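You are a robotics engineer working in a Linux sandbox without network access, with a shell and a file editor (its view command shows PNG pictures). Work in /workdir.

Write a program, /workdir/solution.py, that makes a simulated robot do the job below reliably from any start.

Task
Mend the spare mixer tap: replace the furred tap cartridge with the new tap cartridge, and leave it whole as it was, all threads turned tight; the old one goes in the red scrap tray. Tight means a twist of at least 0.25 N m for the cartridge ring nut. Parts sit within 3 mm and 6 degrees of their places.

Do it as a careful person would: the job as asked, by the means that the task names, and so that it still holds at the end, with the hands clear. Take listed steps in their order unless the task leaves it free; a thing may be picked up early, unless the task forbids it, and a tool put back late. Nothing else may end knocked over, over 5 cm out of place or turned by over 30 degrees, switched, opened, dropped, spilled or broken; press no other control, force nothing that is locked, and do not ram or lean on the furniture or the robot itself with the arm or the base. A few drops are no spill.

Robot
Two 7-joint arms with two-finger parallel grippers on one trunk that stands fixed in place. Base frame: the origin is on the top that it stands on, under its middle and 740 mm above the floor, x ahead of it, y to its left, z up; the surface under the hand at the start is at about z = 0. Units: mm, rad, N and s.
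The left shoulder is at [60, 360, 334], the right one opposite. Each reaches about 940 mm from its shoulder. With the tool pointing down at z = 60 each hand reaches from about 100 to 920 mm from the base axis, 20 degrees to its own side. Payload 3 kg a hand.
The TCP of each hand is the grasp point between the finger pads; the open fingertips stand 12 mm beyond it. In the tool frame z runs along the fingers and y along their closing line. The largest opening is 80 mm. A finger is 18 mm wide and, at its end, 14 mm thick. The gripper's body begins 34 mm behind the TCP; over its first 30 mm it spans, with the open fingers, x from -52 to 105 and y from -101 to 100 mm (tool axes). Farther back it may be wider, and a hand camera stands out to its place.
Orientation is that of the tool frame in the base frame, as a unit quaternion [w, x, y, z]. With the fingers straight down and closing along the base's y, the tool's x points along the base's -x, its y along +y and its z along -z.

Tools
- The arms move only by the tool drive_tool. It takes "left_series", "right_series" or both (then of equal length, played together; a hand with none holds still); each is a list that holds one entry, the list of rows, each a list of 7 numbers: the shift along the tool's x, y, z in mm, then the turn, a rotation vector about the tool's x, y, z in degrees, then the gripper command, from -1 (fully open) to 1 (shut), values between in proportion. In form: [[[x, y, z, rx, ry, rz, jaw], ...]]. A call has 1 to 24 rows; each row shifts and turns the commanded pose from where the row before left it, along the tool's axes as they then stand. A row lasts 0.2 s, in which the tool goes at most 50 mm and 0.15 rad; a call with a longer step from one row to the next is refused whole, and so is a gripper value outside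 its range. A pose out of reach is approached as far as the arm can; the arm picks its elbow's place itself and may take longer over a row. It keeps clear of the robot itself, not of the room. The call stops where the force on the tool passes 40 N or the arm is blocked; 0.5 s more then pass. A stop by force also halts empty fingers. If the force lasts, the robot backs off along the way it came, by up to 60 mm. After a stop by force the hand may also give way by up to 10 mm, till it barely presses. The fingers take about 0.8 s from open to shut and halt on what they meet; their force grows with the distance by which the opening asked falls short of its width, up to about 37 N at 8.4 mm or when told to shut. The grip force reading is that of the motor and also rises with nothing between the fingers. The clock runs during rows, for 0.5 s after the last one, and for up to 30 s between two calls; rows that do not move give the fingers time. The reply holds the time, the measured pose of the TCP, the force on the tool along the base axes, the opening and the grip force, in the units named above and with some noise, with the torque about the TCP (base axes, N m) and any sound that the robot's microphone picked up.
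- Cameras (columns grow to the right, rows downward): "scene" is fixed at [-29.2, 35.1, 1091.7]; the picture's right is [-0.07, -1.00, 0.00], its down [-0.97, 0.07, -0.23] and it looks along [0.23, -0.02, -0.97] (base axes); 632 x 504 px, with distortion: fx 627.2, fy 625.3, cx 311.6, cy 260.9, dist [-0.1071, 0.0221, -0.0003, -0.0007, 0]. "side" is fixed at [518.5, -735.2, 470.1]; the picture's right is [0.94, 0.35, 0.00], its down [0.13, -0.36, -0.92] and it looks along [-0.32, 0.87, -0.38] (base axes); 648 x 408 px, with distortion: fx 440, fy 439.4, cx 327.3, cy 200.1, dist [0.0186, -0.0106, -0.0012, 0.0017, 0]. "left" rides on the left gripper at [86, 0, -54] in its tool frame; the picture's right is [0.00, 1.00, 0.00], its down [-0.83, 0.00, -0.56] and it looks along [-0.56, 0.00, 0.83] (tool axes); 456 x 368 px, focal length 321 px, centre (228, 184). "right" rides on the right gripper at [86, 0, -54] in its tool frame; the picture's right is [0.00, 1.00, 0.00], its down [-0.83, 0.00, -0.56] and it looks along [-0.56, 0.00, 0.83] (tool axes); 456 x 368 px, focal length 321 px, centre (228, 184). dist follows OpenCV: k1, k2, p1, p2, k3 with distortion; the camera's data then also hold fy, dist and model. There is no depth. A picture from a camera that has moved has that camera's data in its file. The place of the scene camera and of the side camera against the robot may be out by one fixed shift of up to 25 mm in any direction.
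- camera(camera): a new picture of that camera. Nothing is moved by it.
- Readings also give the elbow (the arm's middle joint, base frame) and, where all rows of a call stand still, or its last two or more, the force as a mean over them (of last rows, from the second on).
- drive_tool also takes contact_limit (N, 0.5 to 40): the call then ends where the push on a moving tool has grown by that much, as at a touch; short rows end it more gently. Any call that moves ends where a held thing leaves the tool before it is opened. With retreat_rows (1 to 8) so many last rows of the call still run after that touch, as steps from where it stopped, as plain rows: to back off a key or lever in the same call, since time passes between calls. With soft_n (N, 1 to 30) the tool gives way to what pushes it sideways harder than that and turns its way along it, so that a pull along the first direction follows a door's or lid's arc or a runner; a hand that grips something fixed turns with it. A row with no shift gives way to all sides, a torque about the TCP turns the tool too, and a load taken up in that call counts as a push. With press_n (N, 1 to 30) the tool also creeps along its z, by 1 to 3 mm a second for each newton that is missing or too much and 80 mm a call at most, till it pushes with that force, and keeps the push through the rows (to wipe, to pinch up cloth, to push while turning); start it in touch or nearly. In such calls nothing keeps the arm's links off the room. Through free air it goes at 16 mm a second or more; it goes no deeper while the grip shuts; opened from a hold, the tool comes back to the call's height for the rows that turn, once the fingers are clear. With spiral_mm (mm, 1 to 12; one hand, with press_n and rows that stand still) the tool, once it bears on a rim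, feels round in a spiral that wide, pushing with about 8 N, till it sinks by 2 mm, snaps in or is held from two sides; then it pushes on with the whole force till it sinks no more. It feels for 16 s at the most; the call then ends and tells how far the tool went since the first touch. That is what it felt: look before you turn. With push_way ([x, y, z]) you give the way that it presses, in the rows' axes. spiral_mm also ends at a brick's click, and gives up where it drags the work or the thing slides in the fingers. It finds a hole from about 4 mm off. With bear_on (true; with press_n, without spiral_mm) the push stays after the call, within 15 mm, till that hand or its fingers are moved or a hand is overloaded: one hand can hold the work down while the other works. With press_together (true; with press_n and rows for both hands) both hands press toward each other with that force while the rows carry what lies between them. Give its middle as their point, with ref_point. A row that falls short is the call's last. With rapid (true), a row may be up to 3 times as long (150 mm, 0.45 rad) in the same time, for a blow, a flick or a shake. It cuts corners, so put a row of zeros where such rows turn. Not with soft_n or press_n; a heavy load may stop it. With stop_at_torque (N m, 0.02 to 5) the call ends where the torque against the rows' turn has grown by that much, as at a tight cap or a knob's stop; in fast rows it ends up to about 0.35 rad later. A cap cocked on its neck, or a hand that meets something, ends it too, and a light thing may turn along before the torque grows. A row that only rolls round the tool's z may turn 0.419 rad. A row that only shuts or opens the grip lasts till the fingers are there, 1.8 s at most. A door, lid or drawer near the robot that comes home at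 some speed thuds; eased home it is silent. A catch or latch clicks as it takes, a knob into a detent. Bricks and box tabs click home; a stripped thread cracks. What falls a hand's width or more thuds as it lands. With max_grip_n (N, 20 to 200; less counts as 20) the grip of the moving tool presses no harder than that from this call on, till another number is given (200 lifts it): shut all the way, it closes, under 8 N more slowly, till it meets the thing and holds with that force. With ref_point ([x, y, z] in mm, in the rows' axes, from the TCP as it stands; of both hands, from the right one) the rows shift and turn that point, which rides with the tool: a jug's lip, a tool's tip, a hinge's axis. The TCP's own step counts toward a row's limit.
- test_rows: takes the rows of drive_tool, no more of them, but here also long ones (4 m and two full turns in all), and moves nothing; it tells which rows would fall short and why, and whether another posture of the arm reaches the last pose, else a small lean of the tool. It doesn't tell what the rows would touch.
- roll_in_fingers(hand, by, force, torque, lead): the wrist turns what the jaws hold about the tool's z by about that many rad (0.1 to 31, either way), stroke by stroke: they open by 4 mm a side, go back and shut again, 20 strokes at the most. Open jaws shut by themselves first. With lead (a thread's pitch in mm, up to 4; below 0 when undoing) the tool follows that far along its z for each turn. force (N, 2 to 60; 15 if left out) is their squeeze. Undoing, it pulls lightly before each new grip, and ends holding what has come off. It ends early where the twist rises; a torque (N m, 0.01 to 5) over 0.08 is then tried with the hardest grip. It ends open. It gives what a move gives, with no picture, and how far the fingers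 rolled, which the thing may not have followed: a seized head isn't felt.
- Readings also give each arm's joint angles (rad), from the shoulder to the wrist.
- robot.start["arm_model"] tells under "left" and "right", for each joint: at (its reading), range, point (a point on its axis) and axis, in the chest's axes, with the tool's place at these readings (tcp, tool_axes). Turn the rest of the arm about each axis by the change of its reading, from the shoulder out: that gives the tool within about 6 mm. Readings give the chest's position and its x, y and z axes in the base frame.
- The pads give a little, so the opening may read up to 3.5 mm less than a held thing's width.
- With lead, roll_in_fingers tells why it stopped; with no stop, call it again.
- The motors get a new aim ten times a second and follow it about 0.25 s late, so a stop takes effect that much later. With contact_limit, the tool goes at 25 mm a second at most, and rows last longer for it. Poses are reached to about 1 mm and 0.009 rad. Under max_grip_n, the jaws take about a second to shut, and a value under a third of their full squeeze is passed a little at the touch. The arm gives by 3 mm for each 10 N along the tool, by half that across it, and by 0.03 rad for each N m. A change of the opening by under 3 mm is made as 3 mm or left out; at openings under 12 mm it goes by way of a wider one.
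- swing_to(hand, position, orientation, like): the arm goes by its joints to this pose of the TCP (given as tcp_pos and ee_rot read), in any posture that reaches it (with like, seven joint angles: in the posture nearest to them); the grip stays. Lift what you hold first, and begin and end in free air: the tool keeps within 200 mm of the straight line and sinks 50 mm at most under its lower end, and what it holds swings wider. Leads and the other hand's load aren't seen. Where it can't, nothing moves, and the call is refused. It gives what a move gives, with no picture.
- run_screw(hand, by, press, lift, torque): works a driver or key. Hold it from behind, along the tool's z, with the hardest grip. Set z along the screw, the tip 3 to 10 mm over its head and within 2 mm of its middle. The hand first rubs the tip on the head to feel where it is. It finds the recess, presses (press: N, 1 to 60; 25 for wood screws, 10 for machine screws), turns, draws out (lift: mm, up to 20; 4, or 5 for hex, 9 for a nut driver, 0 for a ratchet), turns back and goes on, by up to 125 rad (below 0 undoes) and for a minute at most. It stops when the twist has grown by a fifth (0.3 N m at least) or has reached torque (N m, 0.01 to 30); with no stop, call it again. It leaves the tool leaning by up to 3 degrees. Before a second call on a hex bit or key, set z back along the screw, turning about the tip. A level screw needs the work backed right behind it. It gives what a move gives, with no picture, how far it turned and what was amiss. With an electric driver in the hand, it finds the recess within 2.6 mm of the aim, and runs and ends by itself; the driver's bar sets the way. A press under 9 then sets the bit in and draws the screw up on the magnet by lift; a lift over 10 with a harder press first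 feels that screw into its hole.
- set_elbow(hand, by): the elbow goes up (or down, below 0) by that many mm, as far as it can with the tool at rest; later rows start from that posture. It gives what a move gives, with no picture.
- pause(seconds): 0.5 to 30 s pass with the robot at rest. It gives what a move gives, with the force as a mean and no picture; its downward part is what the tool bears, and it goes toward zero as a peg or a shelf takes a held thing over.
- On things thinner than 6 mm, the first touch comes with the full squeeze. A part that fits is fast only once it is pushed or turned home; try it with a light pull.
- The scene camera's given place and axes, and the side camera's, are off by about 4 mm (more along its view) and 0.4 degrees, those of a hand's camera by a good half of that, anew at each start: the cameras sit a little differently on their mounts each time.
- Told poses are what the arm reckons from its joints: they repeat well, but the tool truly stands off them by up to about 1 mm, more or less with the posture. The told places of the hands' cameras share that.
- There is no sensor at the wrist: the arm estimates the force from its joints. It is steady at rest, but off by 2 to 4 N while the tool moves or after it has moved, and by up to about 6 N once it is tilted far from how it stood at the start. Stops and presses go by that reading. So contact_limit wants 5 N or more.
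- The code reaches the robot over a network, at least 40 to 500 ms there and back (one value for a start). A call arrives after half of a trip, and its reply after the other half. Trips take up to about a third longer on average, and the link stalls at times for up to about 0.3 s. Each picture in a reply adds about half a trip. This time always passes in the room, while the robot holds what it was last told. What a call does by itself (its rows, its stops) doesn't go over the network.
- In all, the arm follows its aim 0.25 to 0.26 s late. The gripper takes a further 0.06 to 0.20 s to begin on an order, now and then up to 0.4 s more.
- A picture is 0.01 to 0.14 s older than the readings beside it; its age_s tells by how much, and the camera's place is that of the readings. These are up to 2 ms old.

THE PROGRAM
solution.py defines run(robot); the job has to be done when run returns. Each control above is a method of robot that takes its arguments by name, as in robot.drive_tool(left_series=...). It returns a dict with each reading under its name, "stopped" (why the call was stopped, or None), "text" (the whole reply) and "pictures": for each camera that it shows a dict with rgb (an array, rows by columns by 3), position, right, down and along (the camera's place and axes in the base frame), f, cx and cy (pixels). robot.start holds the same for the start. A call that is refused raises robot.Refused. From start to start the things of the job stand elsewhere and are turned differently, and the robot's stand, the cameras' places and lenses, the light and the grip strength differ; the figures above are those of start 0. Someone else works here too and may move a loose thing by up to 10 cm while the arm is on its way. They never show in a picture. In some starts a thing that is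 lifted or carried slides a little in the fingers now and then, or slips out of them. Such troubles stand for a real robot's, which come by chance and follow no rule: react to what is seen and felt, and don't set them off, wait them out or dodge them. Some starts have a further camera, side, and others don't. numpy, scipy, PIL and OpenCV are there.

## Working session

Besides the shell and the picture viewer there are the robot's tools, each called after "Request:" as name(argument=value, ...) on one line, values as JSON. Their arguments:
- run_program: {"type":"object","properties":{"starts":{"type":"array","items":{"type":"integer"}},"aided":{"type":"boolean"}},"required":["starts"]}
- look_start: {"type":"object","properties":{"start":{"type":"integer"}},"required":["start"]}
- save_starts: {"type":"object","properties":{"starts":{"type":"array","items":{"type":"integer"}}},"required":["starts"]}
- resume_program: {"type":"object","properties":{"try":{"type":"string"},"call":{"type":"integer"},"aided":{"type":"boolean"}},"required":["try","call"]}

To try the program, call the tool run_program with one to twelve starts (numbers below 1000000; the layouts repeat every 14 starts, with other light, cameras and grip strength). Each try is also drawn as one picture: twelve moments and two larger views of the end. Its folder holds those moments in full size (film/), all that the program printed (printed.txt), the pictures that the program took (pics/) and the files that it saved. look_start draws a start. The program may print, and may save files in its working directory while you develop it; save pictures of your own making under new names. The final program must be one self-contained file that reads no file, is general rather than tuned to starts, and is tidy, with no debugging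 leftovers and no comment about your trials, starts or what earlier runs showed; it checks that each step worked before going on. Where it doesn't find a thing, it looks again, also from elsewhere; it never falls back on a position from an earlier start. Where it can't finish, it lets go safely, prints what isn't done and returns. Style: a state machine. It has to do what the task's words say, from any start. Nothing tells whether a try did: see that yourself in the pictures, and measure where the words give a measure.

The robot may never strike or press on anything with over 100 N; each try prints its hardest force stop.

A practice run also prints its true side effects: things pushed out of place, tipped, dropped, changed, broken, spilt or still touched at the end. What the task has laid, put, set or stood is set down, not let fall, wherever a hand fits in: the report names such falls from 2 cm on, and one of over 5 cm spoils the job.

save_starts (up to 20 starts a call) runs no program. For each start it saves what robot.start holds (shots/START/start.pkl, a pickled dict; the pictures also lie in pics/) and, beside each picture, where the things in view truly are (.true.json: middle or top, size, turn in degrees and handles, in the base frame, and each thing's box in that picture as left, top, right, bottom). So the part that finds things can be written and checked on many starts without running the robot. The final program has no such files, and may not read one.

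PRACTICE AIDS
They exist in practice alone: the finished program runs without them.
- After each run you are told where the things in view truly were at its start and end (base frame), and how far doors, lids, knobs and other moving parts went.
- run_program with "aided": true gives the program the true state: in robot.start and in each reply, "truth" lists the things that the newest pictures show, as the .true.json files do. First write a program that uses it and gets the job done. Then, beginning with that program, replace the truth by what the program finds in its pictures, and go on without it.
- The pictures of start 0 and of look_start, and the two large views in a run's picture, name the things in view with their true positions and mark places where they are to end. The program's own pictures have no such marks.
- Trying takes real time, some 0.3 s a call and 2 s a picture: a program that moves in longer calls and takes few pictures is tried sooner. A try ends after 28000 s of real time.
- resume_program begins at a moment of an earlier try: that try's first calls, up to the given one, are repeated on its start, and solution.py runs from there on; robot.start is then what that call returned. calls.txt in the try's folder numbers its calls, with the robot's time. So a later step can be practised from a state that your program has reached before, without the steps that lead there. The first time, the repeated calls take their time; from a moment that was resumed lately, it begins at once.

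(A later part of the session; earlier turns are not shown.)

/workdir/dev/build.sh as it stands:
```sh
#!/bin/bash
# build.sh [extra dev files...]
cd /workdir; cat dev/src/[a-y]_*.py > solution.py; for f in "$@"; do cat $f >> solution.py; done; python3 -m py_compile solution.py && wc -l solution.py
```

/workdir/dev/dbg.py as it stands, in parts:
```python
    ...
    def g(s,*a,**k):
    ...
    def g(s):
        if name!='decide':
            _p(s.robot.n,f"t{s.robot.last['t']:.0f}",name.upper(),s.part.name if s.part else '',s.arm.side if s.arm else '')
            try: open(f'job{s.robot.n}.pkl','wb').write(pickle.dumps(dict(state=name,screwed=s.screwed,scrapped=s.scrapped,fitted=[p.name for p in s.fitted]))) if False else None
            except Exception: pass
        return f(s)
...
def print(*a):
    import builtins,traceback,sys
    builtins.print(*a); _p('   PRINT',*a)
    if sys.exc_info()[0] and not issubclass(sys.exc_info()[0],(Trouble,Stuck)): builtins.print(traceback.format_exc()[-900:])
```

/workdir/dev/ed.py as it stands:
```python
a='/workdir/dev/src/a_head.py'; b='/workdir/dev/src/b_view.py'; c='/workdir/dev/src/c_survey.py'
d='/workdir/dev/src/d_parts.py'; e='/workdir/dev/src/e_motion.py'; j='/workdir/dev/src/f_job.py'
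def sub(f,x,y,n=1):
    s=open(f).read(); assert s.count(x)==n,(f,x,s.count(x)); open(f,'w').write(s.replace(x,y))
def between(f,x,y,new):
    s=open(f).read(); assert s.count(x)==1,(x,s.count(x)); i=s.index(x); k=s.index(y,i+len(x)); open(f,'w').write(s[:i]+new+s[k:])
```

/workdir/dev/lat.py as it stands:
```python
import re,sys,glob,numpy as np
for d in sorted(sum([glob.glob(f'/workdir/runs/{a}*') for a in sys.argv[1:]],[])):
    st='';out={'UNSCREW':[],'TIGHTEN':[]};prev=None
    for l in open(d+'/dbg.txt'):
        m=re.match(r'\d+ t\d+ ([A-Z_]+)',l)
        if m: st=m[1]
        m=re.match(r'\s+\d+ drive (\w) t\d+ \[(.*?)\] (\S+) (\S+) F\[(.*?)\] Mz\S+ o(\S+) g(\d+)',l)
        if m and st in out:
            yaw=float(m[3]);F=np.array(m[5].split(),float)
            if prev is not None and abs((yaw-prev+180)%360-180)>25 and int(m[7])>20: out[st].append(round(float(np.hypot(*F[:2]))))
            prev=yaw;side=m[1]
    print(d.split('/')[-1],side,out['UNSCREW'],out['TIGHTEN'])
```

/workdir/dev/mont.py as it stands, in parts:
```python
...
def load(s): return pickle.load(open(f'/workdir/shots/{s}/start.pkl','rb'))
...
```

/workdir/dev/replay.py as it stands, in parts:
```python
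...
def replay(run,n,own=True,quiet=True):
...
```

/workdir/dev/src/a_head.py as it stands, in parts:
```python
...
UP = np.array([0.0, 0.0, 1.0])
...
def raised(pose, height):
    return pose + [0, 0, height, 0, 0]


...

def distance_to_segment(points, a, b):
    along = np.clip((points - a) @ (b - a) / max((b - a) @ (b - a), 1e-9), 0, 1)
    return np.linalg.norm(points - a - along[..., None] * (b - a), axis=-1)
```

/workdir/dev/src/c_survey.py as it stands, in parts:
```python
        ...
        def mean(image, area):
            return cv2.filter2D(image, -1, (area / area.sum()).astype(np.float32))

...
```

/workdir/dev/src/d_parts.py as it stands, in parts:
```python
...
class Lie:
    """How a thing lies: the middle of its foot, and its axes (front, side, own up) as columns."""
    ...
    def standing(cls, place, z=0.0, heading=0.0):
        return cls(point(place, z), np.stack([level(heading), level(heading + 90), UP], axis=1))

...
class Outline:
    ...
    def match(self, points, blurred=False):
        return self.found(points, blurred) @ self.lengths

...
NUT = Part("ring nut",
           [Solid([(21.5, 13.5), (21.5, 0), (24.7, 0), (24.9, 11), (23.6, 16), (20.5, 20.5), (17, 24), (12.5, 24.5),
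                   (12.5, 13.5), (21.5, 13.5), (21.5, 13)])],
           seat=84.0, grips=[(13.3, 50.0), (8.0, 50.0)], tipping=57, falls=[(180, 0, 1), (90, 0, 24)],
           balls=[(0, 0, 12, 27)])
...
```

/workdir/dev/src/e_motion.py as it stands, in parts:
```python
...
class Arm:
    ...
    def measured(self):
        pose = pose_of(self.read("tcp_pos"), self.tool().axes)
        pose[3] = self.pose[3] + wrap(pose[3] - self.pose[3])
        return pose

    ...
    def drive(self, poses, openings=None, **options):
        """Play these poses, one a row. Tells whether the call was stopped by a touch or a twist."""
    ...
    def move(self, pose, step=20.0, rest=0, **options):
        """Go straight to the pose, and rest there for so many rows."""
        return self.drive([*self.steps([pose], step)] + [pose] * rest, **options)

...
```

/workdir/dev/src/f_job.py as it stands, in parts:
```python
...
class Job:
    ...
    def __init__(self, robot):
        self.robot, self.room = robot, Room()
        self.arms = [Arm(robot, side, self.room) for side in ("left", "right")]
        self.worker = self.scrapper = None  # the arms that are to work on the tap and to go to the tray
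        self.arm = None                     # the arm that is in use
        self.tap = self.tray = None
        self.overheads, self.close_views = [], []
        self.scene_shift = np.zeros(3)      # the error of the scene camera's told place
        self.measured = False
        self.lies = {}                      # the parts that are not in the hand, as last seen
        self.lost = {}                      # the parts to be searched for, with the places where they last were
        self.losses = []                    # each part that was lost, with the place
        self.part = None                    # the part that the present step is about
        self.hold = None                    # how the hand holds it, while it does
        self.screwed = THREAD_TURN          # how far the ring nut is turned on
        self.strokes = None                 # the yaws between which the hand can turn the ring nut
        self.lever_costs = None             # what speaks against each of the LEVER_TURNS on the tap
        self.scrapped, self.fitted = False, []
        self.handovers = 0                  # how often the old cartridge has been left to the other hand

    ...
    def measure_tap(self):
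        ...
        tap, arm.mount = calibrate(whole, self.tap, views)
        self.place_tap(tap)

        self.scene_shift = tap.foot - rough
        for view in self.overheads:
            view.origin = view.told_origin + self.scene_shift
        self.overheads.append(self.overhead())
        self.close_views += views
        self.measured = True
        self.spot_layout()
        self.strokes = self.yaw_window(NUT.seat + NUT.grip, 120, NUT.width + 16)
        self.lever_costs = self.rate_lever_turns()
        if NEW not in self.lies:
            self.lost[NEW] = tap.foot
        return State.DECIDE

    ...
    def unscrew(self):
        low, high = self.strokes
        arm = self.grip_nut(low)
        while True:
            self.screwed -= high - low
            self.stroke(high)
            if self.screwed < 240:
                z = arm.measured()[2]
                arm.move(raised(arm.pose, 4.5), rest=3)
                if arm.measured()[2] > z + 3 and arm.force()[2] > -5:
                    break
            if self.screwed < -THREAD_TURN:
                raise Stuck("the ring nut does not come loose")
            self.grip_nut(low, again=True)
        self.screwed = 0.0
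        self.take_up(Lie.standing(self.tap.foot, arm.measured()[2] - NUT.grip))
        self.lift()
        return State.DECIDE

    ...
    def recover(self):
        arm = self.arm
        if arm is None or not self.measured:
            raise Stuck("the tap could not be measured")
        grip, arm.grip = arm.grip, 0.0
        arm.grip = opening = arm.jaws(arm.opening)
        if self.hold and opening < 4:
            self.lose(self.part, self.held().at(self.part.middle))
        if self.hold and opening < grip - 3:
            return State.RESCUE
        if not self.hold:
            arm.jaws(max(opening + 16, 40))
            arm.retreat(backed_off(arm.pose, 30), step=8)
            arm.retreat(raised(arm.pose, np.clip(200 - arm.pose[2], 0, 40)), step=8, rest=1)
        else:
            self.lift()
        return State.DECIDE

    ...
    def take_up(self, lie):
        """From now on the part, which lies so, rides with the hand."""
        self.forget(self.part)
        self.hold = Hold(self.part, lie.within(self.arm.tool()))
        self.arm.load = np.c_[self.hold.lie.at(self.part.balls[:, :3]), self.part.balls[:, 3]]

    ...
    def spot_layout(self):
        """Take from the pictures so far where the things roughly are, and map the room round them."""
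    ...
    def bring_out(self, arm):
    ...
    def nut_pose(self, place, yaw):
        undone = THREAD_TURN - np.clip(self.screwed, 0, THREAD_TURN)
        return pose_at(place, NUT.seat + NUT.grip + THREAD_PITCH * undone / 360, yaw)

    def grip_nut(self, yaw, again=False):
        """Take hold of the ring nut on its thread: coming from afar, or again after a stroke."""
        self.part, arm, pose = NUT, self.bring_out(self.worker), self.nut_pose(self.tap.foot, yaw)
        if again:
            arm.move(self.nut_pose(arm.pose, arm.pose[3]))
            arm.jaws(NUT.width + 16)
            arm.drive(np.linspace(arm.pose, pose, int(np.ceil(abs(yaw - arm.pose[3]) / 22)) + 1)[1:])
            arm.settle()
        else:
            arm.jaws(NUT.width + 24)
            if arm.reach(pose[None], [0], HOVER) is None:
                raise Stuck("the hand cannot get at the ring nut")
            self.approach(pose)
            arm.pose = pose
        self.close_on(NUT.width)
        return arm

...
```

```bash
cd /workdir; for d in 055_start81 033_start29 027_start29 027_start39 031_start33 039_start48 042_start42 049_start58 051_start58 027_start34; do echo == $d; if [ -f runs/$d/dbg.txt ]; then grep -B2 "force on the tool" runs/$d/dbg.txt | grep -v PRINT | cut -c1-175 | head -8; else grep "force on" runs/$d/printed.txt | cut -c1-200| head -3; fi; done
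```

```text
== 055_start81
  236 drive l t340 [353.3 339.5 147.2] 10.9 -0.0 F[-0.3 -1.   1. ] Mz0.19 o48.8 g38 q3 0.6  
  237 drive l t341 [354.5 339.1 148. ] 10.9 -0.4 F[-0.3 -0.1 -0.3] Mz0.11 o48.8 g38 q3 0.6  
  238 drive l t344 [353.7 339.6 101.8] 10.9 -0.3 F[ 1.7  2.7 -8.4] Mz0.02 o48.8 g38 q3 0.7 stopped in row 17 (left hand): the force on the tool passed  ['stops so far: 1, the 
--
  266 drive l t391 [353.5 339.6  99.7] -109.1 -0.1 F[-1.1  0.   3.2] Mz0.09 o48.8 g38 q3 0.7  ['stops so far: 1, the hardest at 44 N']
  267 drive l t391 [353.5 339.6  99.7] -109.0 -0.1 F[-0.1 -0.6 -0.6] Mz0.14 o48.8 g38 q3 0.7  ['stops so far: 1, the hardest at 44 N']
  268 drive l t392 [352.4 340.   99.6] -109.0 -0.1 F[-0.8  0.1  0.6] Mz0.12 o63.4 g0 q3 0.7 stopped in row 1 (left hand): the force on the tool passed i ['stops so far: 2, the
--
== 033_start29
  51 pic left ['set_down', 'park'] new ta [250, 476, 34] -90 0 | cartri [354, 339, 96] 135 0 | mixer  [606, 367, 55] 101 0
    51 see_held  [-0.7  1.  14.7] up -0.3 share 0.10
  52 drive l t76 [571.7 360.6  14.5] 0.1 -0.1 F[ 0.  -0.2  2.5] Mz0.03 o41.3 g30 q3 0.3 stopped in row 12 (left hand): the force on the tool changed 
--
  68 drive l t101 [352.6 338.9  97.5] 10.9 0.0 F[-2.4  1.1  2.1] Mz0.0 o66.3 g0 q3 1.2  
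  69 drive l t103 [352.4 340.1  97.5] -109.4 0.0 F[-0.2  0.2  1.3] Mz0.01 o66.3 g0 q3 0.8  
  70 drive l t104 [353.9 340.   97.7] -109.1 -0.1 F[ 0.7 -0.2  1.2] Mz0.02 o49.1 g30 q3 0.8 stopped in row 1 (left hand): the force on the tool passed i ['stops so far: 1, the
--
== 027_start29
FAIL 414 lever_on the left arm was stopped: stopped in row 2 (left hand): the force on the tool passed its limit at 40 N (the readings are
== 027_start39
FAIL 283 lever_on the left arm was stopped: stopped in row 3 (left hand): the force on the tool passed its limit at 41 N (the readings are
== 031_start33
new_in: the right arm was stopped: stopped in row 13 (right hand): the force on the tool passed its limit at 44 N (the readings are from after the stop); the commanded pose is now the measured one
== 039_start48
  97 pic right ['set_down', 'park'] new ta [193, -54, 34] -52 0 | cartri [260, 140, 96] -180 0 | mixer  [366, 361, 55] -179 3
    97 see_held  [-0.5 -0.5 20.1] up -1.5 share 0.25
  98 drive r t154 [367.4 326.8  21.2] 79.9 -1.3 F[-0.9 -1.4  0.6] Mz0.08 o40.9 g42 q3 0.3 stopped in row 15 (right hand): the force on the tool change 
--
  166 pic right ['set_down', 'park'] new ta [193, -54, 34] -52 0 | cartri [308, -9, 53] -173 0 | mixer  [366, 360, 16] -179 0
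    166 see_held  [ 0.8 -1.3 12.9] up -0.0 share 0.07
  167 drive r t284 [308.3  -8.6  12.5] 60.0 -0.4 F[-1.8 -0.4  2.4] Mz0.15 o49.0 g41 q3 0.3 stopped in row 15 (right hand): the force on the tool change 
--
== 042_start42
  154 drive r t259 [260.3 239.4 135.6] 74.6 0.3 F[-0.2 -1.8  0.1] Mz-0.15 o9.0 g44 q3 0.3  
154 t259 RESCUE old cartridge right
  156 drive r t260 [264.1 242.8 132.2] 75.4 -0.8 F[-1.3 -3.   1.2] Mz0.0 o9.0 g44 q3 0.3 stopped in row 3 (right hand): the force on the tool passed  ['stops so far: 1, the ha
--
  165 pic right ['set_down', 'scrap'] new ta [171, -4, 34] -99 0 | cartri [197, 131, 13] 176 180 | mixer  [351, 133, 13] 167 177 | furred [262, -250, 81] 133 19
    165 see_held  [-2.3 -0.8 62.7] up -1.6 share 0.40
  166 drive r t274 [ 271.8 -245.7   68.1] 27.9 -20.2 F[ 1.8 -3.8  2.1] Mz-0.49 o9.0 g44 q3 0.0 stopped in row 15 (right hand): the force on the tool change ['stops so far: 1, 
--
== 049_start58
  78 pic right ['set_down', 'park'] new ta [336, 303, 34] -82 0 | cartri [210, 290, 96] 180 0 | mixer  [288, 154, 56] 126 1
    78 see_held  [ 0.4 -0.8 15. ] up -0.1 share 0.01
  79 drive r t124 [261.  134.5  13.8] 60.1 -0.3 F[-0.5 -1.   3.8] Mz-0.08 o42.0 g31 q3 -0.0 stopped in row 16 (right hand): the force on the tool change 
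--
    173 see_held  [-0.2 -0.8 14.8] up -0.3 share 0.07
  174 drive r t304 [188.2  48.8  12.9] 60.3 -0.5 F[ 0.4 -0.2  1.8] Mz-0.02 o49.0 g31 q3 0.0  
  175 drive r t305 [188.1  48.8  12.5] 60.3 -0.4 F[ 0.2 -0.7  3.7] Mz-0.15 o57.8 g0 q3 0.0 stopped in row 2 (right hand): the force on the tool passed  ['stops so far: 1, the 
--
== 051_start58
  396 pic right ['set_down', 'park'] new ta [211, 290, 95] -101 0 | cartri [200, 40, 52] 133 180 | mixer  [288, 155, 16] 126 0 | furred [186, -245, 21] 134 90
    396 see_held  [-0.1 -0.7 -8.2] up -180.0 share 0.08
  397 drive r t713 [198.6  38.3  16.4] 59.7 -0.2 F[1.8 1.8 0.7] Mz-0.12 o49.7 g30 q3 -0.3 stopped in row 14 (right hand): the force on the tool change 
--
  548 drive r t1002 [209.7 289.7 132.3] 147.7 0.3 F[1.7 0.8 0.3] Mz-0.11 o79.7 g0 q3 1.1  
  549 drive r t1004 [209.6 289.9 162.2] 147.7 0.4 F[ 0.4  0.3 -1.5] Mz-0.11 o79.7 g0 q3 1.1  
  550 swing r t1006 [194.2 277.9 119.9] 149.5 -3.4 F[ 2.7 -0.1  0.1] Mz-0.13 o79.7 g0 q3 0.9 stopped (right hand): the force on the tool passed its limit ['stops so far: 1, th
== 027_start34
FAIL 343 nut_on the right arm was stopped: stopped in row 3 (right hand): the force on the tool passed its limit at 47 N (the readings a
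```

```bash
cd /workdir; cat > dev/lat2.py <<'E'
import re,sys,glob,numpy as np
np.set_printoptions(precision=1,suppress=True,linewidth=200)
for d in sorted(sum([glob.glob(f'/workdir/runs/{a}*') for a in sys.argv[1:]],[])):
    st='';out={'UNSCREW':[],'TIGHTEN':[]};prev=None;cmd=[]
    for l in open(d+'/dbg.txt'):
        m=re.match(r'\d+ t\d+ ([A-Z_]+)',l)
        if m: st=m[1]
        m=re.match(r'\s+\d+ drive (\w) t\d+ \[(.*?)\] (\S+) (\S+) F\[(.*?)\] Mz\S+ o(\S+) g(\d+)',l)
        if m and st in out:
            yaw=float(m[3]);P=np.array(m[2].split(),float)[:2]
            if prev is not None:
                th=(yaw-prev[0]+180)%360-180
                if abs(th)>45 and int(m[7])>20:
                    c=P-prev[1]; out[st].append((P+prev[1])/2+np.array([-c[1],c[0]])/2/np.tan(np.radians(th/2)))
                elif abs(th)>45: cmd.append(P)
            prev=yaw,P;side=m[1]
    a,b=np.array(out['UNSCREW']),np.array(out['TIGHTEN'])
    if len(b): print(d.split('/')[-1],side,'cmd',np.median(cmd,axis=0),'un',a.mean(0),a.std(0),'ti',b.mean(0),b.std(0))
E
python3 dev/lat2.py 058 055 054
```

```text
054_start81 l cmd [353.6 339.4] un [353.5 339.3] [0.1 0.1] ti [353.5 339.4] [0. 0.]
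054_start82 r cmd [209.  290.1] un [210.  289.9] [0.1 0.1] ti [209.9 289.8] [0.1 0.1]
054_start83 r cmd [208.8 240.4] un [209.6 240.2] [0.1 0.1] ti [209.6 240.1] [0.1 0.1]
055_start57 l cmd [353.4 340. ] un [353.5 339.5] [0.1 0.1] ti [353.6 339.5] [0.1 0.1]
055_start71 l cmd [353.5 337.9] un [353.4 338.5] [0.1 0.1] ti [353.4 338.6] [0.1 0.1]
055_start79 r cmd [259.8 139.3] un [260.  140.1] [0.1 0.1] ti [260.2 139.9] [0.1 0.1]
055_start81 l cmd [353.8 339.2] un [353.5 339.3] [0.1 0.1] ti [353.5 339.4] [0.1 0.1]
058_start100 r cmd [210.2 289.6] un [209.9 290.1] [0.1 0.1] ti [209.9 290.1] [0.1 0.1]
058_start101 r cmd [209.5 290.8] un [209.5 290.1] [0.1 0.1] ti [209.4 290. ] [0.1 0.1]
058_start102 r cmd [209.6 289.8] un [210.1 289.4] [0.1 0.1] ti [210.2 289.3] [0.1 0.1]
058_start103 r cmd [260.7 241. ] un [260.5 239.9] [0.1 0.1] ti [260.4 240. ] [0.1 0.1]
058_start104 r cmd [259.8 140.8] un [259.8 140.1] [0.1 0.1] ti [259.9 140. ] [0.1 0.1]
058_start105 r cmd [259.4 139.2] un [260.1 139.7] [0.1 0.1] ti [260.1 139.6] [0.1 0.1]
058_start106 r cmd [261.  240.1] un [260.1 240.1] [0.1 0.1] ti [260.1 240.1] [0.1 0.1]
058_start107 r cmd [260.6 138.9] un [259.9 139.9] [0.1 0.1] ti [259.8 139.9] [0.1 0.1]
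058_start108 r cmd [260.4 238.9] un [260.3 239.9] [0.1 0.1] ti [260.3 239.9] [0.1 0.1]
058_start109 l cmd [352.2 338.3] un [353.7 339.9] [0.2 0.1] ti [353.7 339.6] [0.1 0.1]
058_start111 r cmd [210.4 239.9] un [210.3 239.8] [0.1 0.1] ti [210.3 239.8] [0.1 0.1]
058_start99 l cmd [352.2 339.4] un [353.5 339.3] [0.2 0.1] ti [353.5 339.2] [0.2 0.2]
```

```bash
cd /workdir/dev; cp -r src src_v6; cat > /tmp/x.py <<'E'
from ed import *
sub(a,'''def distance_to_segment(''','''def pivot(start, end):
    """The place round which a level turn takes the one pose into the other."""
    chord, turn = (end - start)[:3], np.radians(end[3] - start[3])
    return (start + end)[:3] / 2 + np.cross(UP, chord) / 2 / np.tan(turn / 2)


def distance_to_segment(''')
sub(j,'''        self.strokes = None   ''','''        self.axis = None                    # where the ring nut's axis is, as seen and then as felt
        self.strokes = None   ''')
sub(j,'''        self.measured = True
        self.spot_layout()''','''        self.measured, self.axis = True, tap.foot
        self.spot_layout()''')
sub(j,'''self.take_up(Lie.standing(self.tap.foot, arm.measured()[2] - NUT.grip))''','''self.take_up(Lie.standing(self.axis, arm.measured()[2] - NUT.grip))''')
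sub(j,'''self.bring_out(self.worker), self.nut_pose(self.tap.foot, yaw)''','''self.bring_out(self.worker), self.nut_pose(self.axis, yaw)''')
sub(j,'''            arm.move(self.nut_pose(arm.pose, arm.pose[3]))
''','''            arm.move(self.nut_pose(self.axis, arm.pose[3]))
''')
sub(j,'''        arm = self.arm
        pose = raised(self.nut_pose(self.tap.foot, yaw), -1.5 * (yaw < arm.pose[3]))
        rows = int(np.ceil(abs(yaw - arm.pose[3]) / 12))
        return arm.drive([*np.linspace(arm.pose, pose, rows + 1)[1:], pose], **options)
''','''        arm, start = self.arm, self.arm.measured()
        pose = raised(self.nut_pose(self.axis, yaw), -1.5 * (yaw < arm.pose[3]))
        rows = int(np.ceil(abs(yaw - arm.pose[3]) / 12))
        stopped = arm.drive([*np.linspace(arm.pose, pose, rows + 1)[1:], pose], **options)
        if abs(arm.pose[3] - start[3]) > 45:
            self.axis = pivot(start, arm.measured())
        return stopped
''')
E
PYTHONPATH=. python3 /tmp/x.py; diff -r src_v6 src
```

```text
diff -r src_v6/a_head.py src/a_head.py
94a95,100
> def pivot(start, end):
>     """The place round which a level turn takes the one pose into the other."""
>     chord, turn = (end - start)[:3], np.radians(end[3] - start[3])
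>     return (start + end)[:3] / 2 + np.cross(UP, chord) / 2 / np.tan(turn / 2)
> 
> 
diff -r src_v6/f_job.py src/f_job.py
54a55
>         self.axis = None                    # where the ring nut's axis is, as seen and then as felt
126c127
<         self.measured = True
---
>         self.measured, self.axis = True, tap.foot
211c212
<         self.take_up(Lie.standing(self.tap.foot, arm.measured()[2] - NUT.grip))
---
>         self.take_up(Lie.standing(self.axis, arm.measured()[2] - NUT.grip))
856c857
<         self.part, arm, pose = NUT, self.bring_out(self.worker), self.nut_pose(self.tap.foot, yaw)
---
>         self.part, arm, pose = NUT, self.bring_out(self.worker), self.nut_pose(self.axis, yaw)
858c859
<             arm.move(self.nut_pose(arm.pose, arm.pose[3]))
---
>             arm.move(self.nut_pose(self.axis, arm.pose[3]))
873,874c874,875
<         arm = self.arm
<         pose = raised(self.nut_pose(self.tap.foot, yaw), -1.5 * (yaw < arm.pose[3]))
---
>         arm, start = self.arm, self.arm.measured()
>         pose = raised(self.nut_pose(self.axis, yaw), -1.5 * (yaw < arm.pose[3]))
876c877,880
<         return arm.drive([*np.linspace(arm.pose, pose, rows + 1)[1:], pose], **options)
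---
>         stopped = arm.drive([*np.linspace(arm.pose, pose, rows + 1)[1:], pose], **options)
>         if abs(arm.pose[3] - start[3]) > 45:
>             self.axis = pivot(start, arm.measured())
>         return stopped
```

```bash
cd /workdir/dev; cat > /tmp/x.py <<'E'
from ed import *
sub(j,'''            arm.move(self.nut_pose(self.axis, arm.pose[3]))
''','''            arm.move(self.nut_pose(arm.measured(), arm.pose[3]))
''')
sub(j,'''            self.axis = pivot(start, arm.measured())
''','''            self.axis = pivot(start, arm.measured())    # the nut has led the hand round its true axis
''')
E
PYTHONPATH=. python3 /tmp/x.py; cd ..; dev/build.sh dev/log.py dev/dbg.py
```

```text
2040 solution.py
```

Request:
run_program(starts=[109,81,99,103,101,113])

```text
start 109: the program ran to its end; ended at 670 s after 373 calls; force stops 1, the hardest at 58 N; side effects: none; picture: runs/059_start109/film.png
truly, at the start (base frame, mm): new tap cartridge middle [280.0, 215.0, 34.0], turned -126.0 degrees; cartridge ring nut middle [354.0, 339.0, 96.0], turned 135.0 degrees; mixer lever middle [377.0, 363.0, 129.0], turned 135.0 degrees; scrap dish top [158.0, 157.0, 4.0], turned -112.0 degrees; leaflet middle [417.0, 32.0, 133.0], turned -151.0 degrees; hobby tool box lid middle [901.0, 287.0, 167.0], turned to -0.0 degrees (shut 0.0, open 105.0)
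truly, at the end (base frame, mm): cartridge ring nut middle [354.0, 339.0, 96.0], turned -104.0 degrees; mixer lever middle [377.0, 364.0, 129.0], turned 136.0 degrees; furred tap cartridge middle [155.0, 166.0, 38.0], turned 71.0 degrees; scrap dish top [158.0, 157.0, 4.0], turned -112.0 degrees; third socket switch middle [356.0, -434.0, 287.0], turned to -7.0 degrees (shut -7.0, open 7.0); leaflet middle [417.0, 32.0, 133.0], turned -151.0 degrees; fourth socket switch middle [335.0, -455.0, 287.0], turned to 7.0 degrees (shut -7.0, open 7.0)
truly, parts that move: hobby tool box lid turns from 0 (shut) to 105 (open) degrees: -0 at the start, -0 to -0 on the way, -0 at the end; third socket switch turns from -7 (shut) to 7 (open) degrees: -7 at the start, -7 to -7 on the way, -7 at the end; fourth socket switch turns from -7 (shut) to 7 (open) degrees: 7 at the start, 7 to 7 on the way, 7 at the end
Looking for the new cartridge.
fetch: the part has slipped
Looking for the ring nut.
The tap has its new cartridge, and the old one is in the scrap tray.

start 81: the program ran to its end; ended at 526 s after 353 calls; force stops 0; side effects: none; picture: runs/059_start81/film.png
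truly, at the start (base frame, mm): new tap cartridge middle [280.0, 215.0, 34.0], turned -126.0 degrees; cartridge ring nut middle [354.0, 339.0, 96.0], turned 135.0 degrees; mixer lever middle [377.0, 363.0, 129.0], turned 135.0 degrees; scrap dish top [158.0, 157.0, 4.0], turned -112.0 degrees; leaflet middle [417.0, 32.0, 133.0], turned -151.0 degrees
truly, at the end (base frame, mm): new tap cartridge middle [354.0, 339.0, 95.0], turned -21.0 degrees; cartridge ring nut middle [354.0, 339.0, 96.0], turned -117.0 degrees; mixer lever middle [378.0, 363.0, 129.0], turned 135.0 degrees; furred tap cartridge middle [160.0, 160.0, 38.0], turned 72.0 degrees; scrap dish top [158.0, 157.0, 4.0], turned -112.0 degrees; leaflet middle [417.0, 32.0, 133.0], turned -151.0 degrees; third socket switch middle [356.0, -434.0, 287.0], turned to -7.0 degrees (shut -7.0, open 7.0); fourth socket switch middle [335.0, -455.0, 287.0], turned to 7.0 degrees (shut -7.0, open 7.0)
truly, parts that move: third socket switch turns from -7 (shut) to 7 (open) degrees: -7 at the start, -7 to -7 on the way, -7 at the end; fourth socket switch turns from -7 (shut) to 7 (open) degrees: 7 at the start, 7 to 7 on the way, 7 at the end; hobby tool box lid turns from 0 (shut) to 105 (open) degrees: -0 at the start, -0 to -0 on the way, -0 at the end
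Looking for the new cartridge.
The tap has its new cartridge, and the old one is in the scrap tray.

start 99: the program ran to its end; ended at 505 s after 336 calls; force stops 0; side effects: none; picture: runs/059_start99/film.png
truly, at the start (base frame, mm): new tap cartridge middle [250.0, 476.0, 34.0], turned -90.0 degrees; cartridge ring nut middle [354.0, 339.0, 96.0], turned 135.0 degrees; mixer lever middle [377.0, 363.0, 129.0], turned 135.0 degrees; furred tap cartridge middle [354.0, 339.0, 95.0], turned 135.0 degrees; scrap dish top [162.0, 190.0, 4.0], turned 37.0 degrees; leaflet middle [380.0, 26.0, 133.0], turned -134.0 degrees; hobby tool box lid middle [901.0, 287.0, 167.0], turned to -0.0 degrees (shut 0.0, open 105.0)
truly, at the end (base frame, mm): new tap cartridge middle [354.0, 340.0, 95.0], turned -94.0 degrees; cartridge ring nut middle [354.0, 339.0, 96.0], turned -103.0 degrees; mixer lever middle [378.0, 363.0, 129.0], turned 135.0 degrees; furred tap cartridge middle [165.0, 202.0, 38.0], turned 49.0 degrees; scrap dish top [162.0, 190.0, 4.0], turned 37.0 degrees; leaflet middle [380.0, 26.0, 133.0], turned -134.0 degrees; third socket switch middle [356.0, -434.0, 287.0], turned to -7.0 degrees (shut -7.0, open 7.0); fourth socket switch middle [335.0, -455.0, 287.0], turned to 7.0 degrees (shut -7.0, open 7.0)
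truly, parts that move: hobby tool box lid turns from 0 (shut) to 105 (open) degrees: -0 at the start, -0 to -0 on the way, -0 at the end; third socket switch turns from -7 (shut) to 7 (open) degrees: -7 at the start, -7 to -7 on the way, -7 at the end; fourth socket switch turns from -7 (shut) to 7 (open) degrees: 7 at the start, 7 to 7 on the way, 7 at the end
The tap has its new cartridge, and the old one is in the scrap tray.

start 103: the program ran to its end; ended at 619 s after 363 calls; force stops 0; side effects: none; picture: runs/059_start103/film.png
truly, at the start (base frame, mm): new tap cartridge middle [128.0, 31.0, 34.0], turned 96.0 degrees; cartridge ring nut middle [260.0, 240.0, 96.0], turned 180.0 degrees; mixer lever middle [260.0, 274.0, 129.0], turned 180.0 degrees; scrap dish top [255.0, -260.0, 4.0], turned -90.0 degrees; leaflet middle [632.0, 127.0, 133.0], turned -105.0 degrees; hobby tool box lid middle [684.0, 590.0, 167.0], turned to -0.0 degrees (shut 0.0, open 105.0); hobby tool box middle [685.0, 590.0, 62.0], turned -90.0 degrees
truly, at the end (base frame, mm): new tap cartridge middle [260.0, 240.0, 95.0], turned 86.0 degrees; cartridge ring nut middle [260.0, 240.0, 96.0], turned -83.0 degrees; mixer lever middle [260.0, 274.0, 129.0], turned 180.0 degrees; furred tap cartridge middle [252.0, -260.0, 38.0], turned 132.0 degrees; scrap dish top [255.0, -260.0, 4.0], turned -90.0 degrees; fourth socket switch middle [808.0, -335.0, 287.0], turned to 7.0 degrees (shut -7.0, open 7.0)
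truly, parts that move: hobby tool box lid turns from 0 (shut) to 105 (open) degrees: -0 at the start, -0 to -0 on the way, -0 at the end; fourth socket switch turns from -7 (shut) to 7 (open) degrees: 7 at the start, 7 to 7 on the way, 7 at the end; third socket switch turns from -7 (shut) to 7 (open) degrees: -7 at the start, -7 to -7 on the way, -7 at the end
fetch: the right arm was stopped: stopped in row 3 (right hand): the held thing left the tool; the commanded pose is now the measured one
mount: the part has slipped
Looking for the new cartridge.
The tap has its new cartridge, and the old one is in the scrap tray.

start 101: the program ran to its end; ended at 701 s after 437 calls; force stops 0; side effects: none; picture: runs/059_start101/film.png
truly, at the start (base frame, mm): new tap cartridge middle [148.0, 132.0, 34.0], turned -26.0 degrees; cartridge ring nut middle [210.0, 290.0, 96.0], turned 180.0 degrees; mixer lever middle [210.0, 324.0, 129.0], turned 180.0 degrees; scrap dish top [205.0, -210.0, 4.0], turned -90.0 degrees; leaflet middle [515.0, 194.0, 133.0], turned -78.0 degrees; hobby tool box lid middle [634.0, 640.0, 167.0], turned to -0.0 degrees (shut 0.0, open 105.0); third socket switch middle [758.0, -255.0, 287.0], turned to -7.0 degrees (shut -7.0, open 7.0); fourth socket switch middle [758.0, -285.0, 287.0], turned to 7.0 degrees (shut -7.0, open 7.0); hobby tool box middle [635.0, 640.0, 62.0], turned -90.0 degrees
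truly, at the end (base frame, mm): new tap cartridge middle [211.0, 290.0, 95.0], turned 20.0 degrees; cartridge ring nut middle [210.0, 290.0, 97.0], turned -43.0 degrees; mixer lever middle [210.0, 324.0, 129.0], turned -179.0 degrees; furred tap cartridge middle [186.0, -240.0, 21.0], turned 131.0 degrees; scrap dish top [205.0, -210.0, 4.0], turned -90.0 degrees; fourth socket switch middle [758.0, -285.0, 287.0], turned to 7.0 degrees (shut -7.0, open 7.0); third socket switch middle [758.0, -255.0, 287.0], turned to -7.0 degrees (shut -7.0, open 7.0)
truly, parts that move: hobby tool box lid turns from 0 (shut) to 105 (open) degrees: -0 at the start, -0 to -0 on the way, -0 at the end; third socket switch turns from -7 (shut) to 7 (open) degrees: -7 at the start, -7 to -7 on the way, -7 at the end; fourth socket switch turns from -7 (shut) to 7 (open) degrees: 7 at the start, 7 to 7 on the way, 7 at the end
park: the part has slipped
Looking for the ring nut.
scrap: the part has slipped
Looking for the old cartridge.
Looking for the ring nut.
The tap has its new cartridge, and the old one is in the scrap tray.

start 113: the program ran to its end; ended at 548 s after 350 calls; force stops 0; side effects: none; picture: runs/059_start113/film.png
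truly, at the start (base frame, mm): new tap cartridge middle [250.0, 476.0, 34.0], turned -90.0 degrees; cartridge ring nut middle [354.0, 339.0, 96.0], turned 135.0 degrees; mixer lever middle [377.0, 363.0, 129.0], turned 135.0 degrees; furred tap cartridge middle [354.0, 339.0, 95.0], turned 135.0 degrees; scrap dish top [162.0, 190.0, 4.0], turned 37.0 degrees; leaflet middle [380.0, 26.0, 133.0], turned -134.0 degrees
truly, at the end (base frame, mm): new tap cartridge middle [354.0, 340.0, 95.0], turned -146.0 degrees; cartridge ring nut middle [354.0, 339.0, 96.0], turned -104.0 degrees; mixer lever middle [377.0, 364.0, 129.0], turned 136.0 degrees; furred tap cartridge middle [166.0, 201.0, 38.0], turned 40.0 degrees; scrap dish top [162.0, 190.0, 4.0], turned 37.0 degrees; third socket switch middle [356.0, -434.0, 287.0], turned to -7.0 degrees (shut -7.0, open 7.0); fourth socket switch middle [335.0, -455.0, 287.0], turned to 7.0 degrees (shut -7.0, open 7.0); leaflet middle [380.0, 26.0, 133.0], turned -134.0 degrees
truly, parts that move: third socket switch turns from -7 (shut) to 7 (open) degrees: -7 at the start, -7 to -7 on the way, -7 at the end; fourth socket switch turns from -7 (shut) to 7 (open) degrees: 7 at the start, 7 to 7 on the way, 7 at the end; hobby tool box lid turns from 0 (shut) to 105 (open) degrees: -0 at the start, -0 to -0 on the way, -0 at the end
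Looking for the new cartridge.
The tap has its new cartridge, and the old one is in the scrap tray.
```

```bash
cd /workdir; python3 dev/lat.py 059; python3 dev/lat2.py 059; grep -B6 -A4 "force on the tool passed" runs/059_start109/dbg.txt | cut -c1-200; grep -n "^[0-9]* t[0-9]* [A-Z]" runs/059_start109/dbg.txt | tr '\n' ';'
```

```text
059_start101 r [5, 3, 4, 5, 2, 4, 5, 5, 5, 4, 2, 3, 8, 2, 2] [5, 1, 0, 5, 4, 5, 4, 4, 8, 5, 1, 4, 2, 1]
059_start103 r [7, 5, 3, 3, 2, 2, 2, 5, 4, 3] [8, 8, 2, 3, 3, 3, 3, 2, 5]
059_start109 l [16, 6, 6, 7, 5, 2, 5, 6, 6, 3] [3, 2, 5, 3, 2, 5, 3, 4, 3]
059_start113 l [4, 2, 6, 1, 8, 7, 2, 7, 8, 6] [5, 5, 3, 4, 4, 3, 4, 3, 6]
059_start81 l [3, 8, 3, 3, 0, 5, 3, 1, 4, 1] [6, 2, 4, 3, 2, 5, 4, 1, 2]
059_start99 l [5, 2, 1, 5, 3, 4, 5, 2, 1, 0] [2, 5, 0, 5, 1, 5, 1, 4, 1]
059_start101 r cmd [209.6 289.9] un [209.5 290. ] [0.1 0.2] ti [209.5 289.9] [0.1 0.1]
059_start103 r cmd [260.3 239.6] un [260.5 240. ] [0.1 0.1] ti [260.3 239.9] [0.1 0.1]
059_start109 l cmd [353.8 340.1] un [353.9 340.1] [0.1 0.1] ti [353.9 340.1] [0.1 0.1]
059_start113 l cmd [353.1 339.9] un [353.2 339.6] [0.1 0.1] ti [353.1 339.5] [0.1 0.1]
059_start81 l cmd [353.4 339.5] un [353.5 339.4] [0.1 0.1] ti [353.6 339.3] [0.1 0.1]
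059_start99 l cmd [353.6 339.1] un [353.6 339.3] [0.1 0.1] ti [353.7 339.3] [0.1 0.1]
  326 drive l t571 [353.7 340.2  97.3] 10.6 -0.2 F[2.8 0.8 0.2] Mz0.05 o49.0 g42 q3 1.1  
  327 drive l t573 [353.7 340.2  97.1] -39.9 -0.2 F[-3.1  1.6  4.3] Mz-0.17 o49.0 g42 q3 0.9  
  328 drive l t574 [353.7 340.2  97.1] -39.6 -0.2 F[ 1.1  0.8 -1.2] Mz-0.16 o49.0 g41 q3 0.9  
  329 drive l t577 [353.8 340.1  98.1] -39.6 -0.2 F[ 1.7  0.  -1.5] Mz-0.2 o66.1 g0 q3 0.9  
  330 drive l t578 [353.3 340.6  97.7] 10.8 -0.1 F[ 1.8 -0.4  0.7] Mz0.07 o66.1 g0 q3 1.1  
  331 drive l t581 [353.4 340.1  97.6] 10.4 -0.2 F[ 1.9  0.2 -0.2] Mz0.08 o49.2 g41 q3 1.1  
  332 roll_ l t596 [353.5 340.8  97.9] -67.0 0.1 F[ 1.9  3.  -3.1] Mz-0.05 o66.5 g0 q3 0.7 the force on the tool passed its limit at 58 N (the readings ['stops so far: 1, the hardest at 58 N', 'finger
    332 roll False  
  333 roll_ l t609 [353.6 341.   97.7] -68.0 0.0 F[ 0.8  1.8 -1. ] Mz-0.19 o73.7 g0 q3 0.7 the twist at the wrist rose to the torque asked for ['stops so far: 1, the hardest at 58 N', 'fingers rolled:
    333 roll True  
  334 drive l t610 [353.5 341.   97.6] -68.0 0.0 F[ 1.1  2.  -1.4] Mz-0.17 o79.6 g0 q3 0.7  ['stops so far: 1, the hardest at 58 N']
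1:0 t0 SURVEY  ;10:12 t14 MEASURE_TAP  left;29:48 t43 FETCH lever left;41:57 t70 PARK lever left;53:68 t91 UNSCREW ring nut left;115:129 t216 PARK ring nut left;126:139 t236 FETCH old cartridge left;139:149 t254 SCRAP old cartridge left;154:162 t274 FETCH new cartridge left;166:171 t289 SEARCH new cartridge left;179:182 t304 FETCH new cartridge left;193:193 t326 MOUNT new cartridge left;194:193 t326 PARK new cartridge left;205:203 t346 FETCH new cartridge left;218:213 t364 MOUNT new cartridge left;238:230 t391 FETCH ring nut left;253:242 t413 RECOVER ring nut left;259:246 t420 SEARCH ring nut left;268:254 t430 FETCH ring nut left;281:264 t450 MOUNT ring nut left;297:277 t472 TIGHTEN ring nut left;362:338 t614 FETCH lever left;377:350 t635 MOUNT lever left;397:367 t661 INSPECT  left;
```

View /workdir/runs/059_start109/film.png

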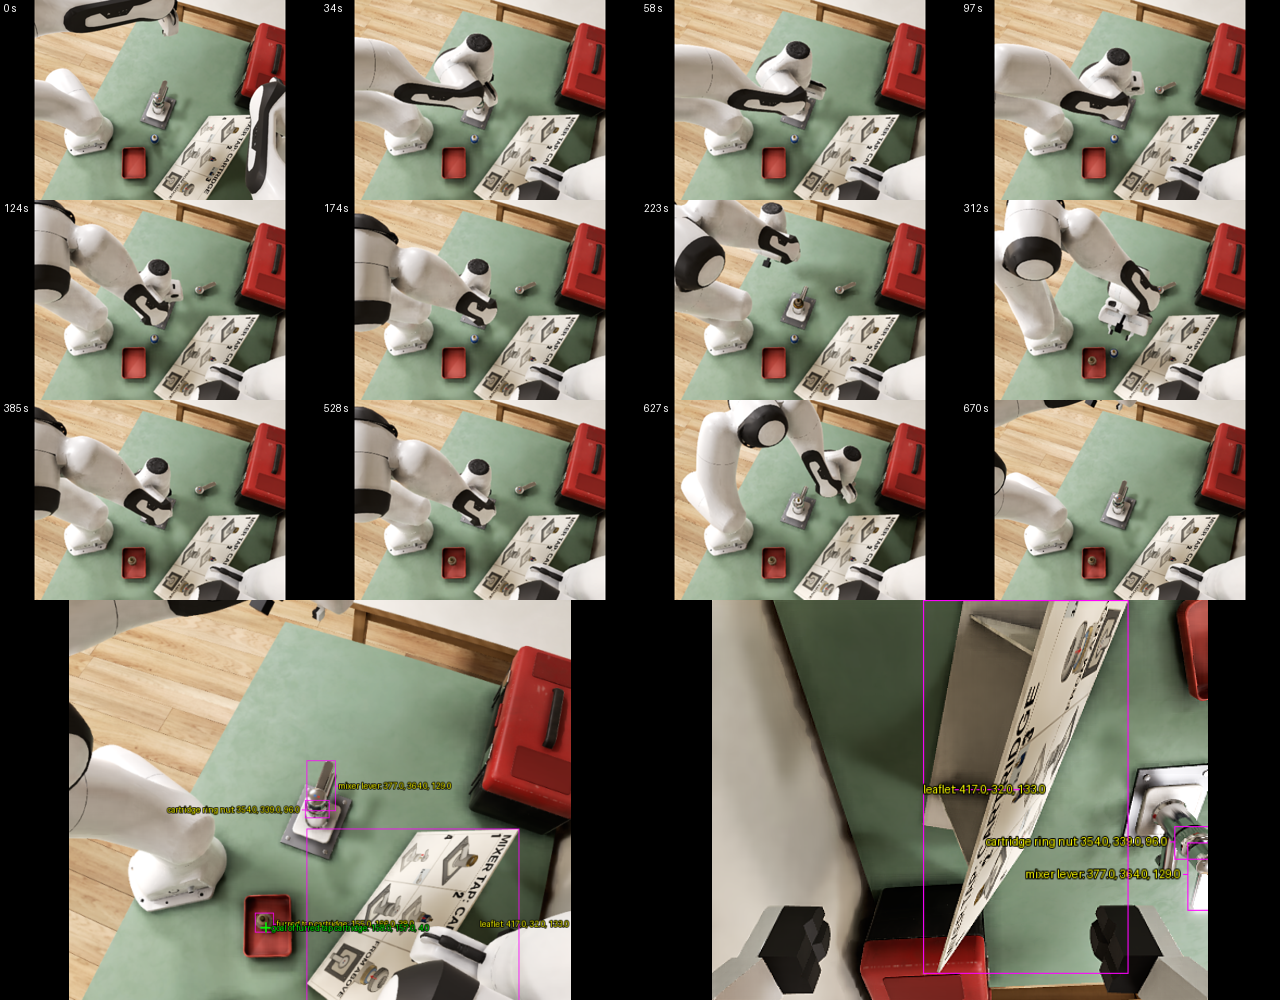

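```bash
cd /workdir; cat > /tmp/j2.py <<'E'
import pickle,sys,numpy as np
f=open(sys.argv[1]+'/replay.pkl','rb'); st=pickle.load(f); n=0
while True:
    try: name,kw,r=pickle.load(f)
    except EOFError: break
    n+=1
    if name=='roll_in_fingers':
        print(n,kw); print('\n'.join(l for l in r['text'].split('\n') if not l.startswith(('right','chest'))))
E
python3 /tmp/j2.py runs/059_start109; for d in runs/05[89]*; do echo $d $(grep -h "roll_" $d/dbg.txt | sed 's/.*roll_ //' | cut -c1-100 | tr '\n' '|'); done
```

```text
332 {'hand': 'left', 'by': 6.0, 'force': 60, 'torque': 0.5, 'lead': 1.5}
t: 595.6
left_tcp_pos: [353.5, 340.8, 97.9]
left_ee_rot: [0.0, 0.552, 0.834, -0.001]
left_wrist_force: [0.8, 1.6, -0.8]
left_mean force: [1.95, 2.96, -3.14]
left_ft_torque: [0.11, 0.11, -0.05]
left_opening: 66.5
left_gripper_force: 0.0
left_joint angles: [-0.52, -0.176, 0.733, 3.032, 0.459, 0.269, -1.407]
left_elbow: [92.1, 315.0, 656.2]
stops so far: 1, the hardest at 58 N
stopped: the force on the tool passed its limit at 58 N (the readings are from after the stop); the commanded pose is now the measured one
fingers rolled: 1.117
strokes: 3
333 {'hand': 'left', 'by': 6.0, 'force': 60, 'torque': 0.5, 'lead': 1.5}
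t: 608.9
left_tcp_pos: [353.6, 341.0, 97.7]
left_ee_rot: [0.0, 0.559, 0.829, 0.0]
left_wrist_force: [1.0, 2.0, -1.4]
left_mean force: [0.76, 1.78, -1.02]
left_ft_torque: [-0.01, 0.11, -0.19]
left_opening: 73.7
left_gripper_force: 0.1
left_joint angles: [-0.501, -0.173, 0.71, 3.035, 0.445, 0.262, -1.417]
left_elbow: [92.0, 316.2, 656.1]
stops so far: 1, the hardest at 58 N
fingers rolled: 0.017
strokes: 2
stopped: the twist at the wrist rose to the torque asked for
runs/058_start100 r t593 [209.8 290.2 97.7] 150.3 0.0 F[-1.1 -0.4 -1.3] Mz0.06 o74.8 g0 q3 0.2 the twist at the wrist|
runs/058_start101 r t596 [209. 290.1 97.1] 147.4 0.4 F[ 0.4 -1.4 -0.3] Mz-0.01 o73.6 g0 q3 0.2 the twist at the wris|
runs/058_start102 r t739 [209.8 289.8 96.5] 150.5 0.0 F[ 0.1 -0.1 -0.1] Mz-0.03 o74.8 g0 q3 1.1 the twist at the wris|
runs/058_start103 r t542 [260.3 240.5 96.9] 99.9 0.2 F[-0.2 -3.3 0.2] Mz0.01 o73.5 g0 q3 -0.2 the twist at the wrist|
runs/058_start104 r t585 [260.2 140.2 97.3] 94.3 0.2 F[0.5 1.3 0. ] Mz-0.03 o74.1 g0 q3 0.4 the twist at the wrist ro|
runs/058_start105 r t482 [260.1 139.2 99.1] 87.6 0.4 F[-2.1 1.9 0.8] Mz-0.09 o74.7 g0 q3 0.1 the twist at the wrist|
runs/058_start106 r t494 [260.2 240.2 97.4] 97.7 0.0 F[-0.3 -0.8 0.5] Mz0.15 o73.7 g0 q3 0.2 the twist at the wrist |
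runs/058_start107 r t470 [259.9 140.1 97.2] 100.1 0.0 F[-0.2 0.8 0.3] Mz0.0 o73.4 g0 q3 0.1 the twist at the wrist |
runs/058_start108 r t486 [259.8 240.2 97.8] 97.4 0.2 F[ 0.2 -1.2 0.1] Mz-0.05 o74.2 g0 q3 0.0 the twist at the wrist|
runs/058_start109 l t704 [353.5 340. 96.5] -72.9 0.2 F[ 1.2 0.3 -2.2] Mz0.05 o74.9 g0 q3 -1.1 the twist at the wris|
runs/058_start111 r t464 [210.4 239.8 97.3] 106.4 -0.6 F[1. 0.5 1. ] Mz0.08 o73.8 g0 q3 -0.1 the twist at the wrist |
runs/058_start99 l t462 [354. 337.9 97.2] -74.7 -0.3 F[ 0.1 -0.8 0.4] Mz-0.06 o73.7 g0 q3 0.9 the twist at the wri|
runs/059_start101 r t644 [209.5 290. 97.3] 149.3 0.5 F[ 0.4 0.8 -0.5] Mz0.04 o73.6 g0 q3 1.0 the twist at the wrist|
runs/059_start103 r t558 [260.4 240.1 97.5] 102.7 0.2 F[-1.7 -2.7 0.1] Mz0.09 o74.2 g0 q3 -0.1 the twist at the wris|
runs/059_start109 l t596 [353.5 340.8 97.9] -67.0 0.1 F[ 1.9 3. -3.1] Mz-0.05 o66.5 g0 q3 0.7 the force on the tool|l t609 [353.6 341. 97.7] -68.0 0.0 F[ 0.8 1.8 -1. ] Mz-0.19 o73.7 g0 q3 0.7 the twist at the wris|
runs/059_start113 l t498 [352.7 340.8 97.3] -66.1 0.0 F[-1.7 -0.8 -2. ] Mz-0.08 o73.9 g0 q3 0.8 the twist at the wris|
runs/059_start81 l t469 [353.4 339.3 98.1] -63.3 0.1 F[-0.6 -0.2 -0.7] Mz-0.04 o73.9 g0 q3 -0.9 the twist at the wri|
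runs/059_start99 l t453 [353.5 339.5 97.5] -72.9 -0.2 F[ 1.1 0.6 -0.8] Mz-0.03 o74.1 g0 q3 0.9 the twist at the wri|
```

```bash
cd /workdir; sed -n 297,312p runs/059_start109/dbg.txt | cut -c1-140; grep -n "^ *2[89][0-9]\b\|^ *30[0-9]\b" runs/059_start109/calls.txt | head -14; cat dev/hand.py | head -30
```

```text
277 t472 TIGHTEN ring nut left
  278 drive l t474 [351.4 339.3 165.8] 10.8 0.2 F[-0.6  1.3 -0.2] Mz-0.04 o75.2 g0 q3 0.7  
  279 set_e l t475 [351.7 339.5 166. ] 10.9 0.1 F[ 0.6  1.1 -0.3] Mz0.06 o75.2 g0 q3 0.6  ['left hand out of reach, approached as far as the
  281 drive l t476 [353.7 339.6 167.1] 10.8 0.1 F[-0.4  0.2 -0.1] Mz0.03 o75.2 g0 q3 0.6  
  282 set_e l t478 [353.6 339.7 167.1] 10.8 0.1 F[-0.4  0.2 -0.1] Mz0.03 o75.2 g0 q3 0.6  ['left hand out of reach, approached as far as the
  283 drive l t482 [353.5 339.2 102.7] 10.9 0.1 F[ 0.7 -0.7 -0.2] Mz0.12 o75.2 g0 q3 0.7  
  284 drive l t483 [354.3 341.1 101.6] 10.9 0.1 F[2.3 1.4 0.5] Mz0.18 o75.2 g0 q3 0.7  
  285 drive l t484 [354.1 340.  101.6] 10.4 -0.3 F[ 0.   0.4 -0.6] Mz0.19 o75.2 g0 q3 0.7  
  286 drive l t487 [354.2 340.1 101.6] 10.4 -0.3 F[-0.1  0.4 -0.6] Mz0.19 o49.2 g42 q3 0.7  
  287 drive l t490 [354.  339.9 101.1] -109.7 0.0 F[-3.1 -0.3  7.8] Mz0.03 o49.2 g41 q3 0.7  
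  288 drive l t491 [353.9 339.9 101.1] -109.5 0.0 F[ 2.6  2.4 -0.2] Mz-0.04 o49.2 g41 q3 0.7  
  289 drive l t492 [353.9 339.9 101. ] -109.5 -0.1 F[1.2 0.9 0.5] Mz0.0 o66.3 g0 q3 0.7  
  290 drive l t494 [354.4 339.5 101.1] 10.9 -0.3 F[ 1.2 -0.1 -0.5] Mz0.2 o66.3 g0 q3 1.1  
  291 drive l t497 [354.3 340.2 101.4] 10.4 -0.2 F[ 1.6  0.4 -0.3] Mz0.21 o48.8 g42 q3 1.1  
  292 drive l t500 [353.8 339.6 101.1] -110.0 0.0 F[-2.2  0.9  6.9] Mz-0.01 o48.8 g42 q3 0.6  
  293 drive l t501 [353.8 339.6 101.1] -110.0 0.0 F[0.5 0.7 0.2] Mz-0.04 o48.8 g42 q3 0.6  
280:280 475.4 s test_rows
281:281 476.5 s drive_tool
282:282 477.6 s set_elbow
283:283 481.5 s drive_tool
284:284 482.8 s drive_tool
285:285 484.1 s drive_tool
286:286 486.7 s drive_tool
287:287 489.8 s drive_tool
288:288 490.8 s drive_tool
289:289 492.3 s drive_tool
290:290 494.3 s drive_tool
291:291 496.8 s drive_tool
292:292 499.8 s drive_tool
293:293 500.9 s drive_tool

# ---- dev only: force the hand-over of the old cartridge
_scrap=Job.scrap
Job.scrap=lambda s: s.hand_over() if not s.handovers else _scrap(s)
```

```bash
cd /workdir; cat > solution.py <<'E'
import numpy as np,re
def run(robot):
    def jaws(ops,**k):
        r=robot.drive_tool(left_series=[[[0,0,0,0,0,0,1-o/40] for o in ops]],**k)
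        return r
    def trial(name,op,cl,n,**k):
        out=[];dev=[];g=0
        for i in range(n):
            for tag,ops in(('o',op),('c',cl)):
                r=jaws(ops,**k)
                if r['stopped']:
                    out.append(tag+':'+' '.join(re.findall(r'row \d+|\d+ N',r['stopped'])))
                    jaws(ops[-1:]*2,**k)
                if tag=='c': g=r['left_gripper_force']; dev.append(np.linalg.norm(np.array(r['left_wrist_force'])-r['left_mean force']))
        print(name,out,'grip',g,'chatter',np.round(np.percentile(dev,[50,90,100]),1),r['left_tcp_pos'])
    CL=[56,53,50,47,0,0,0]
    trial('as now',[66,66],CL,60)
    trial('gentle',[47,50,53,66,66],CL,60)
    trial('grip25',[66,66],CL,60,max_grip_n=25)
E
```

```text
(no output)
```

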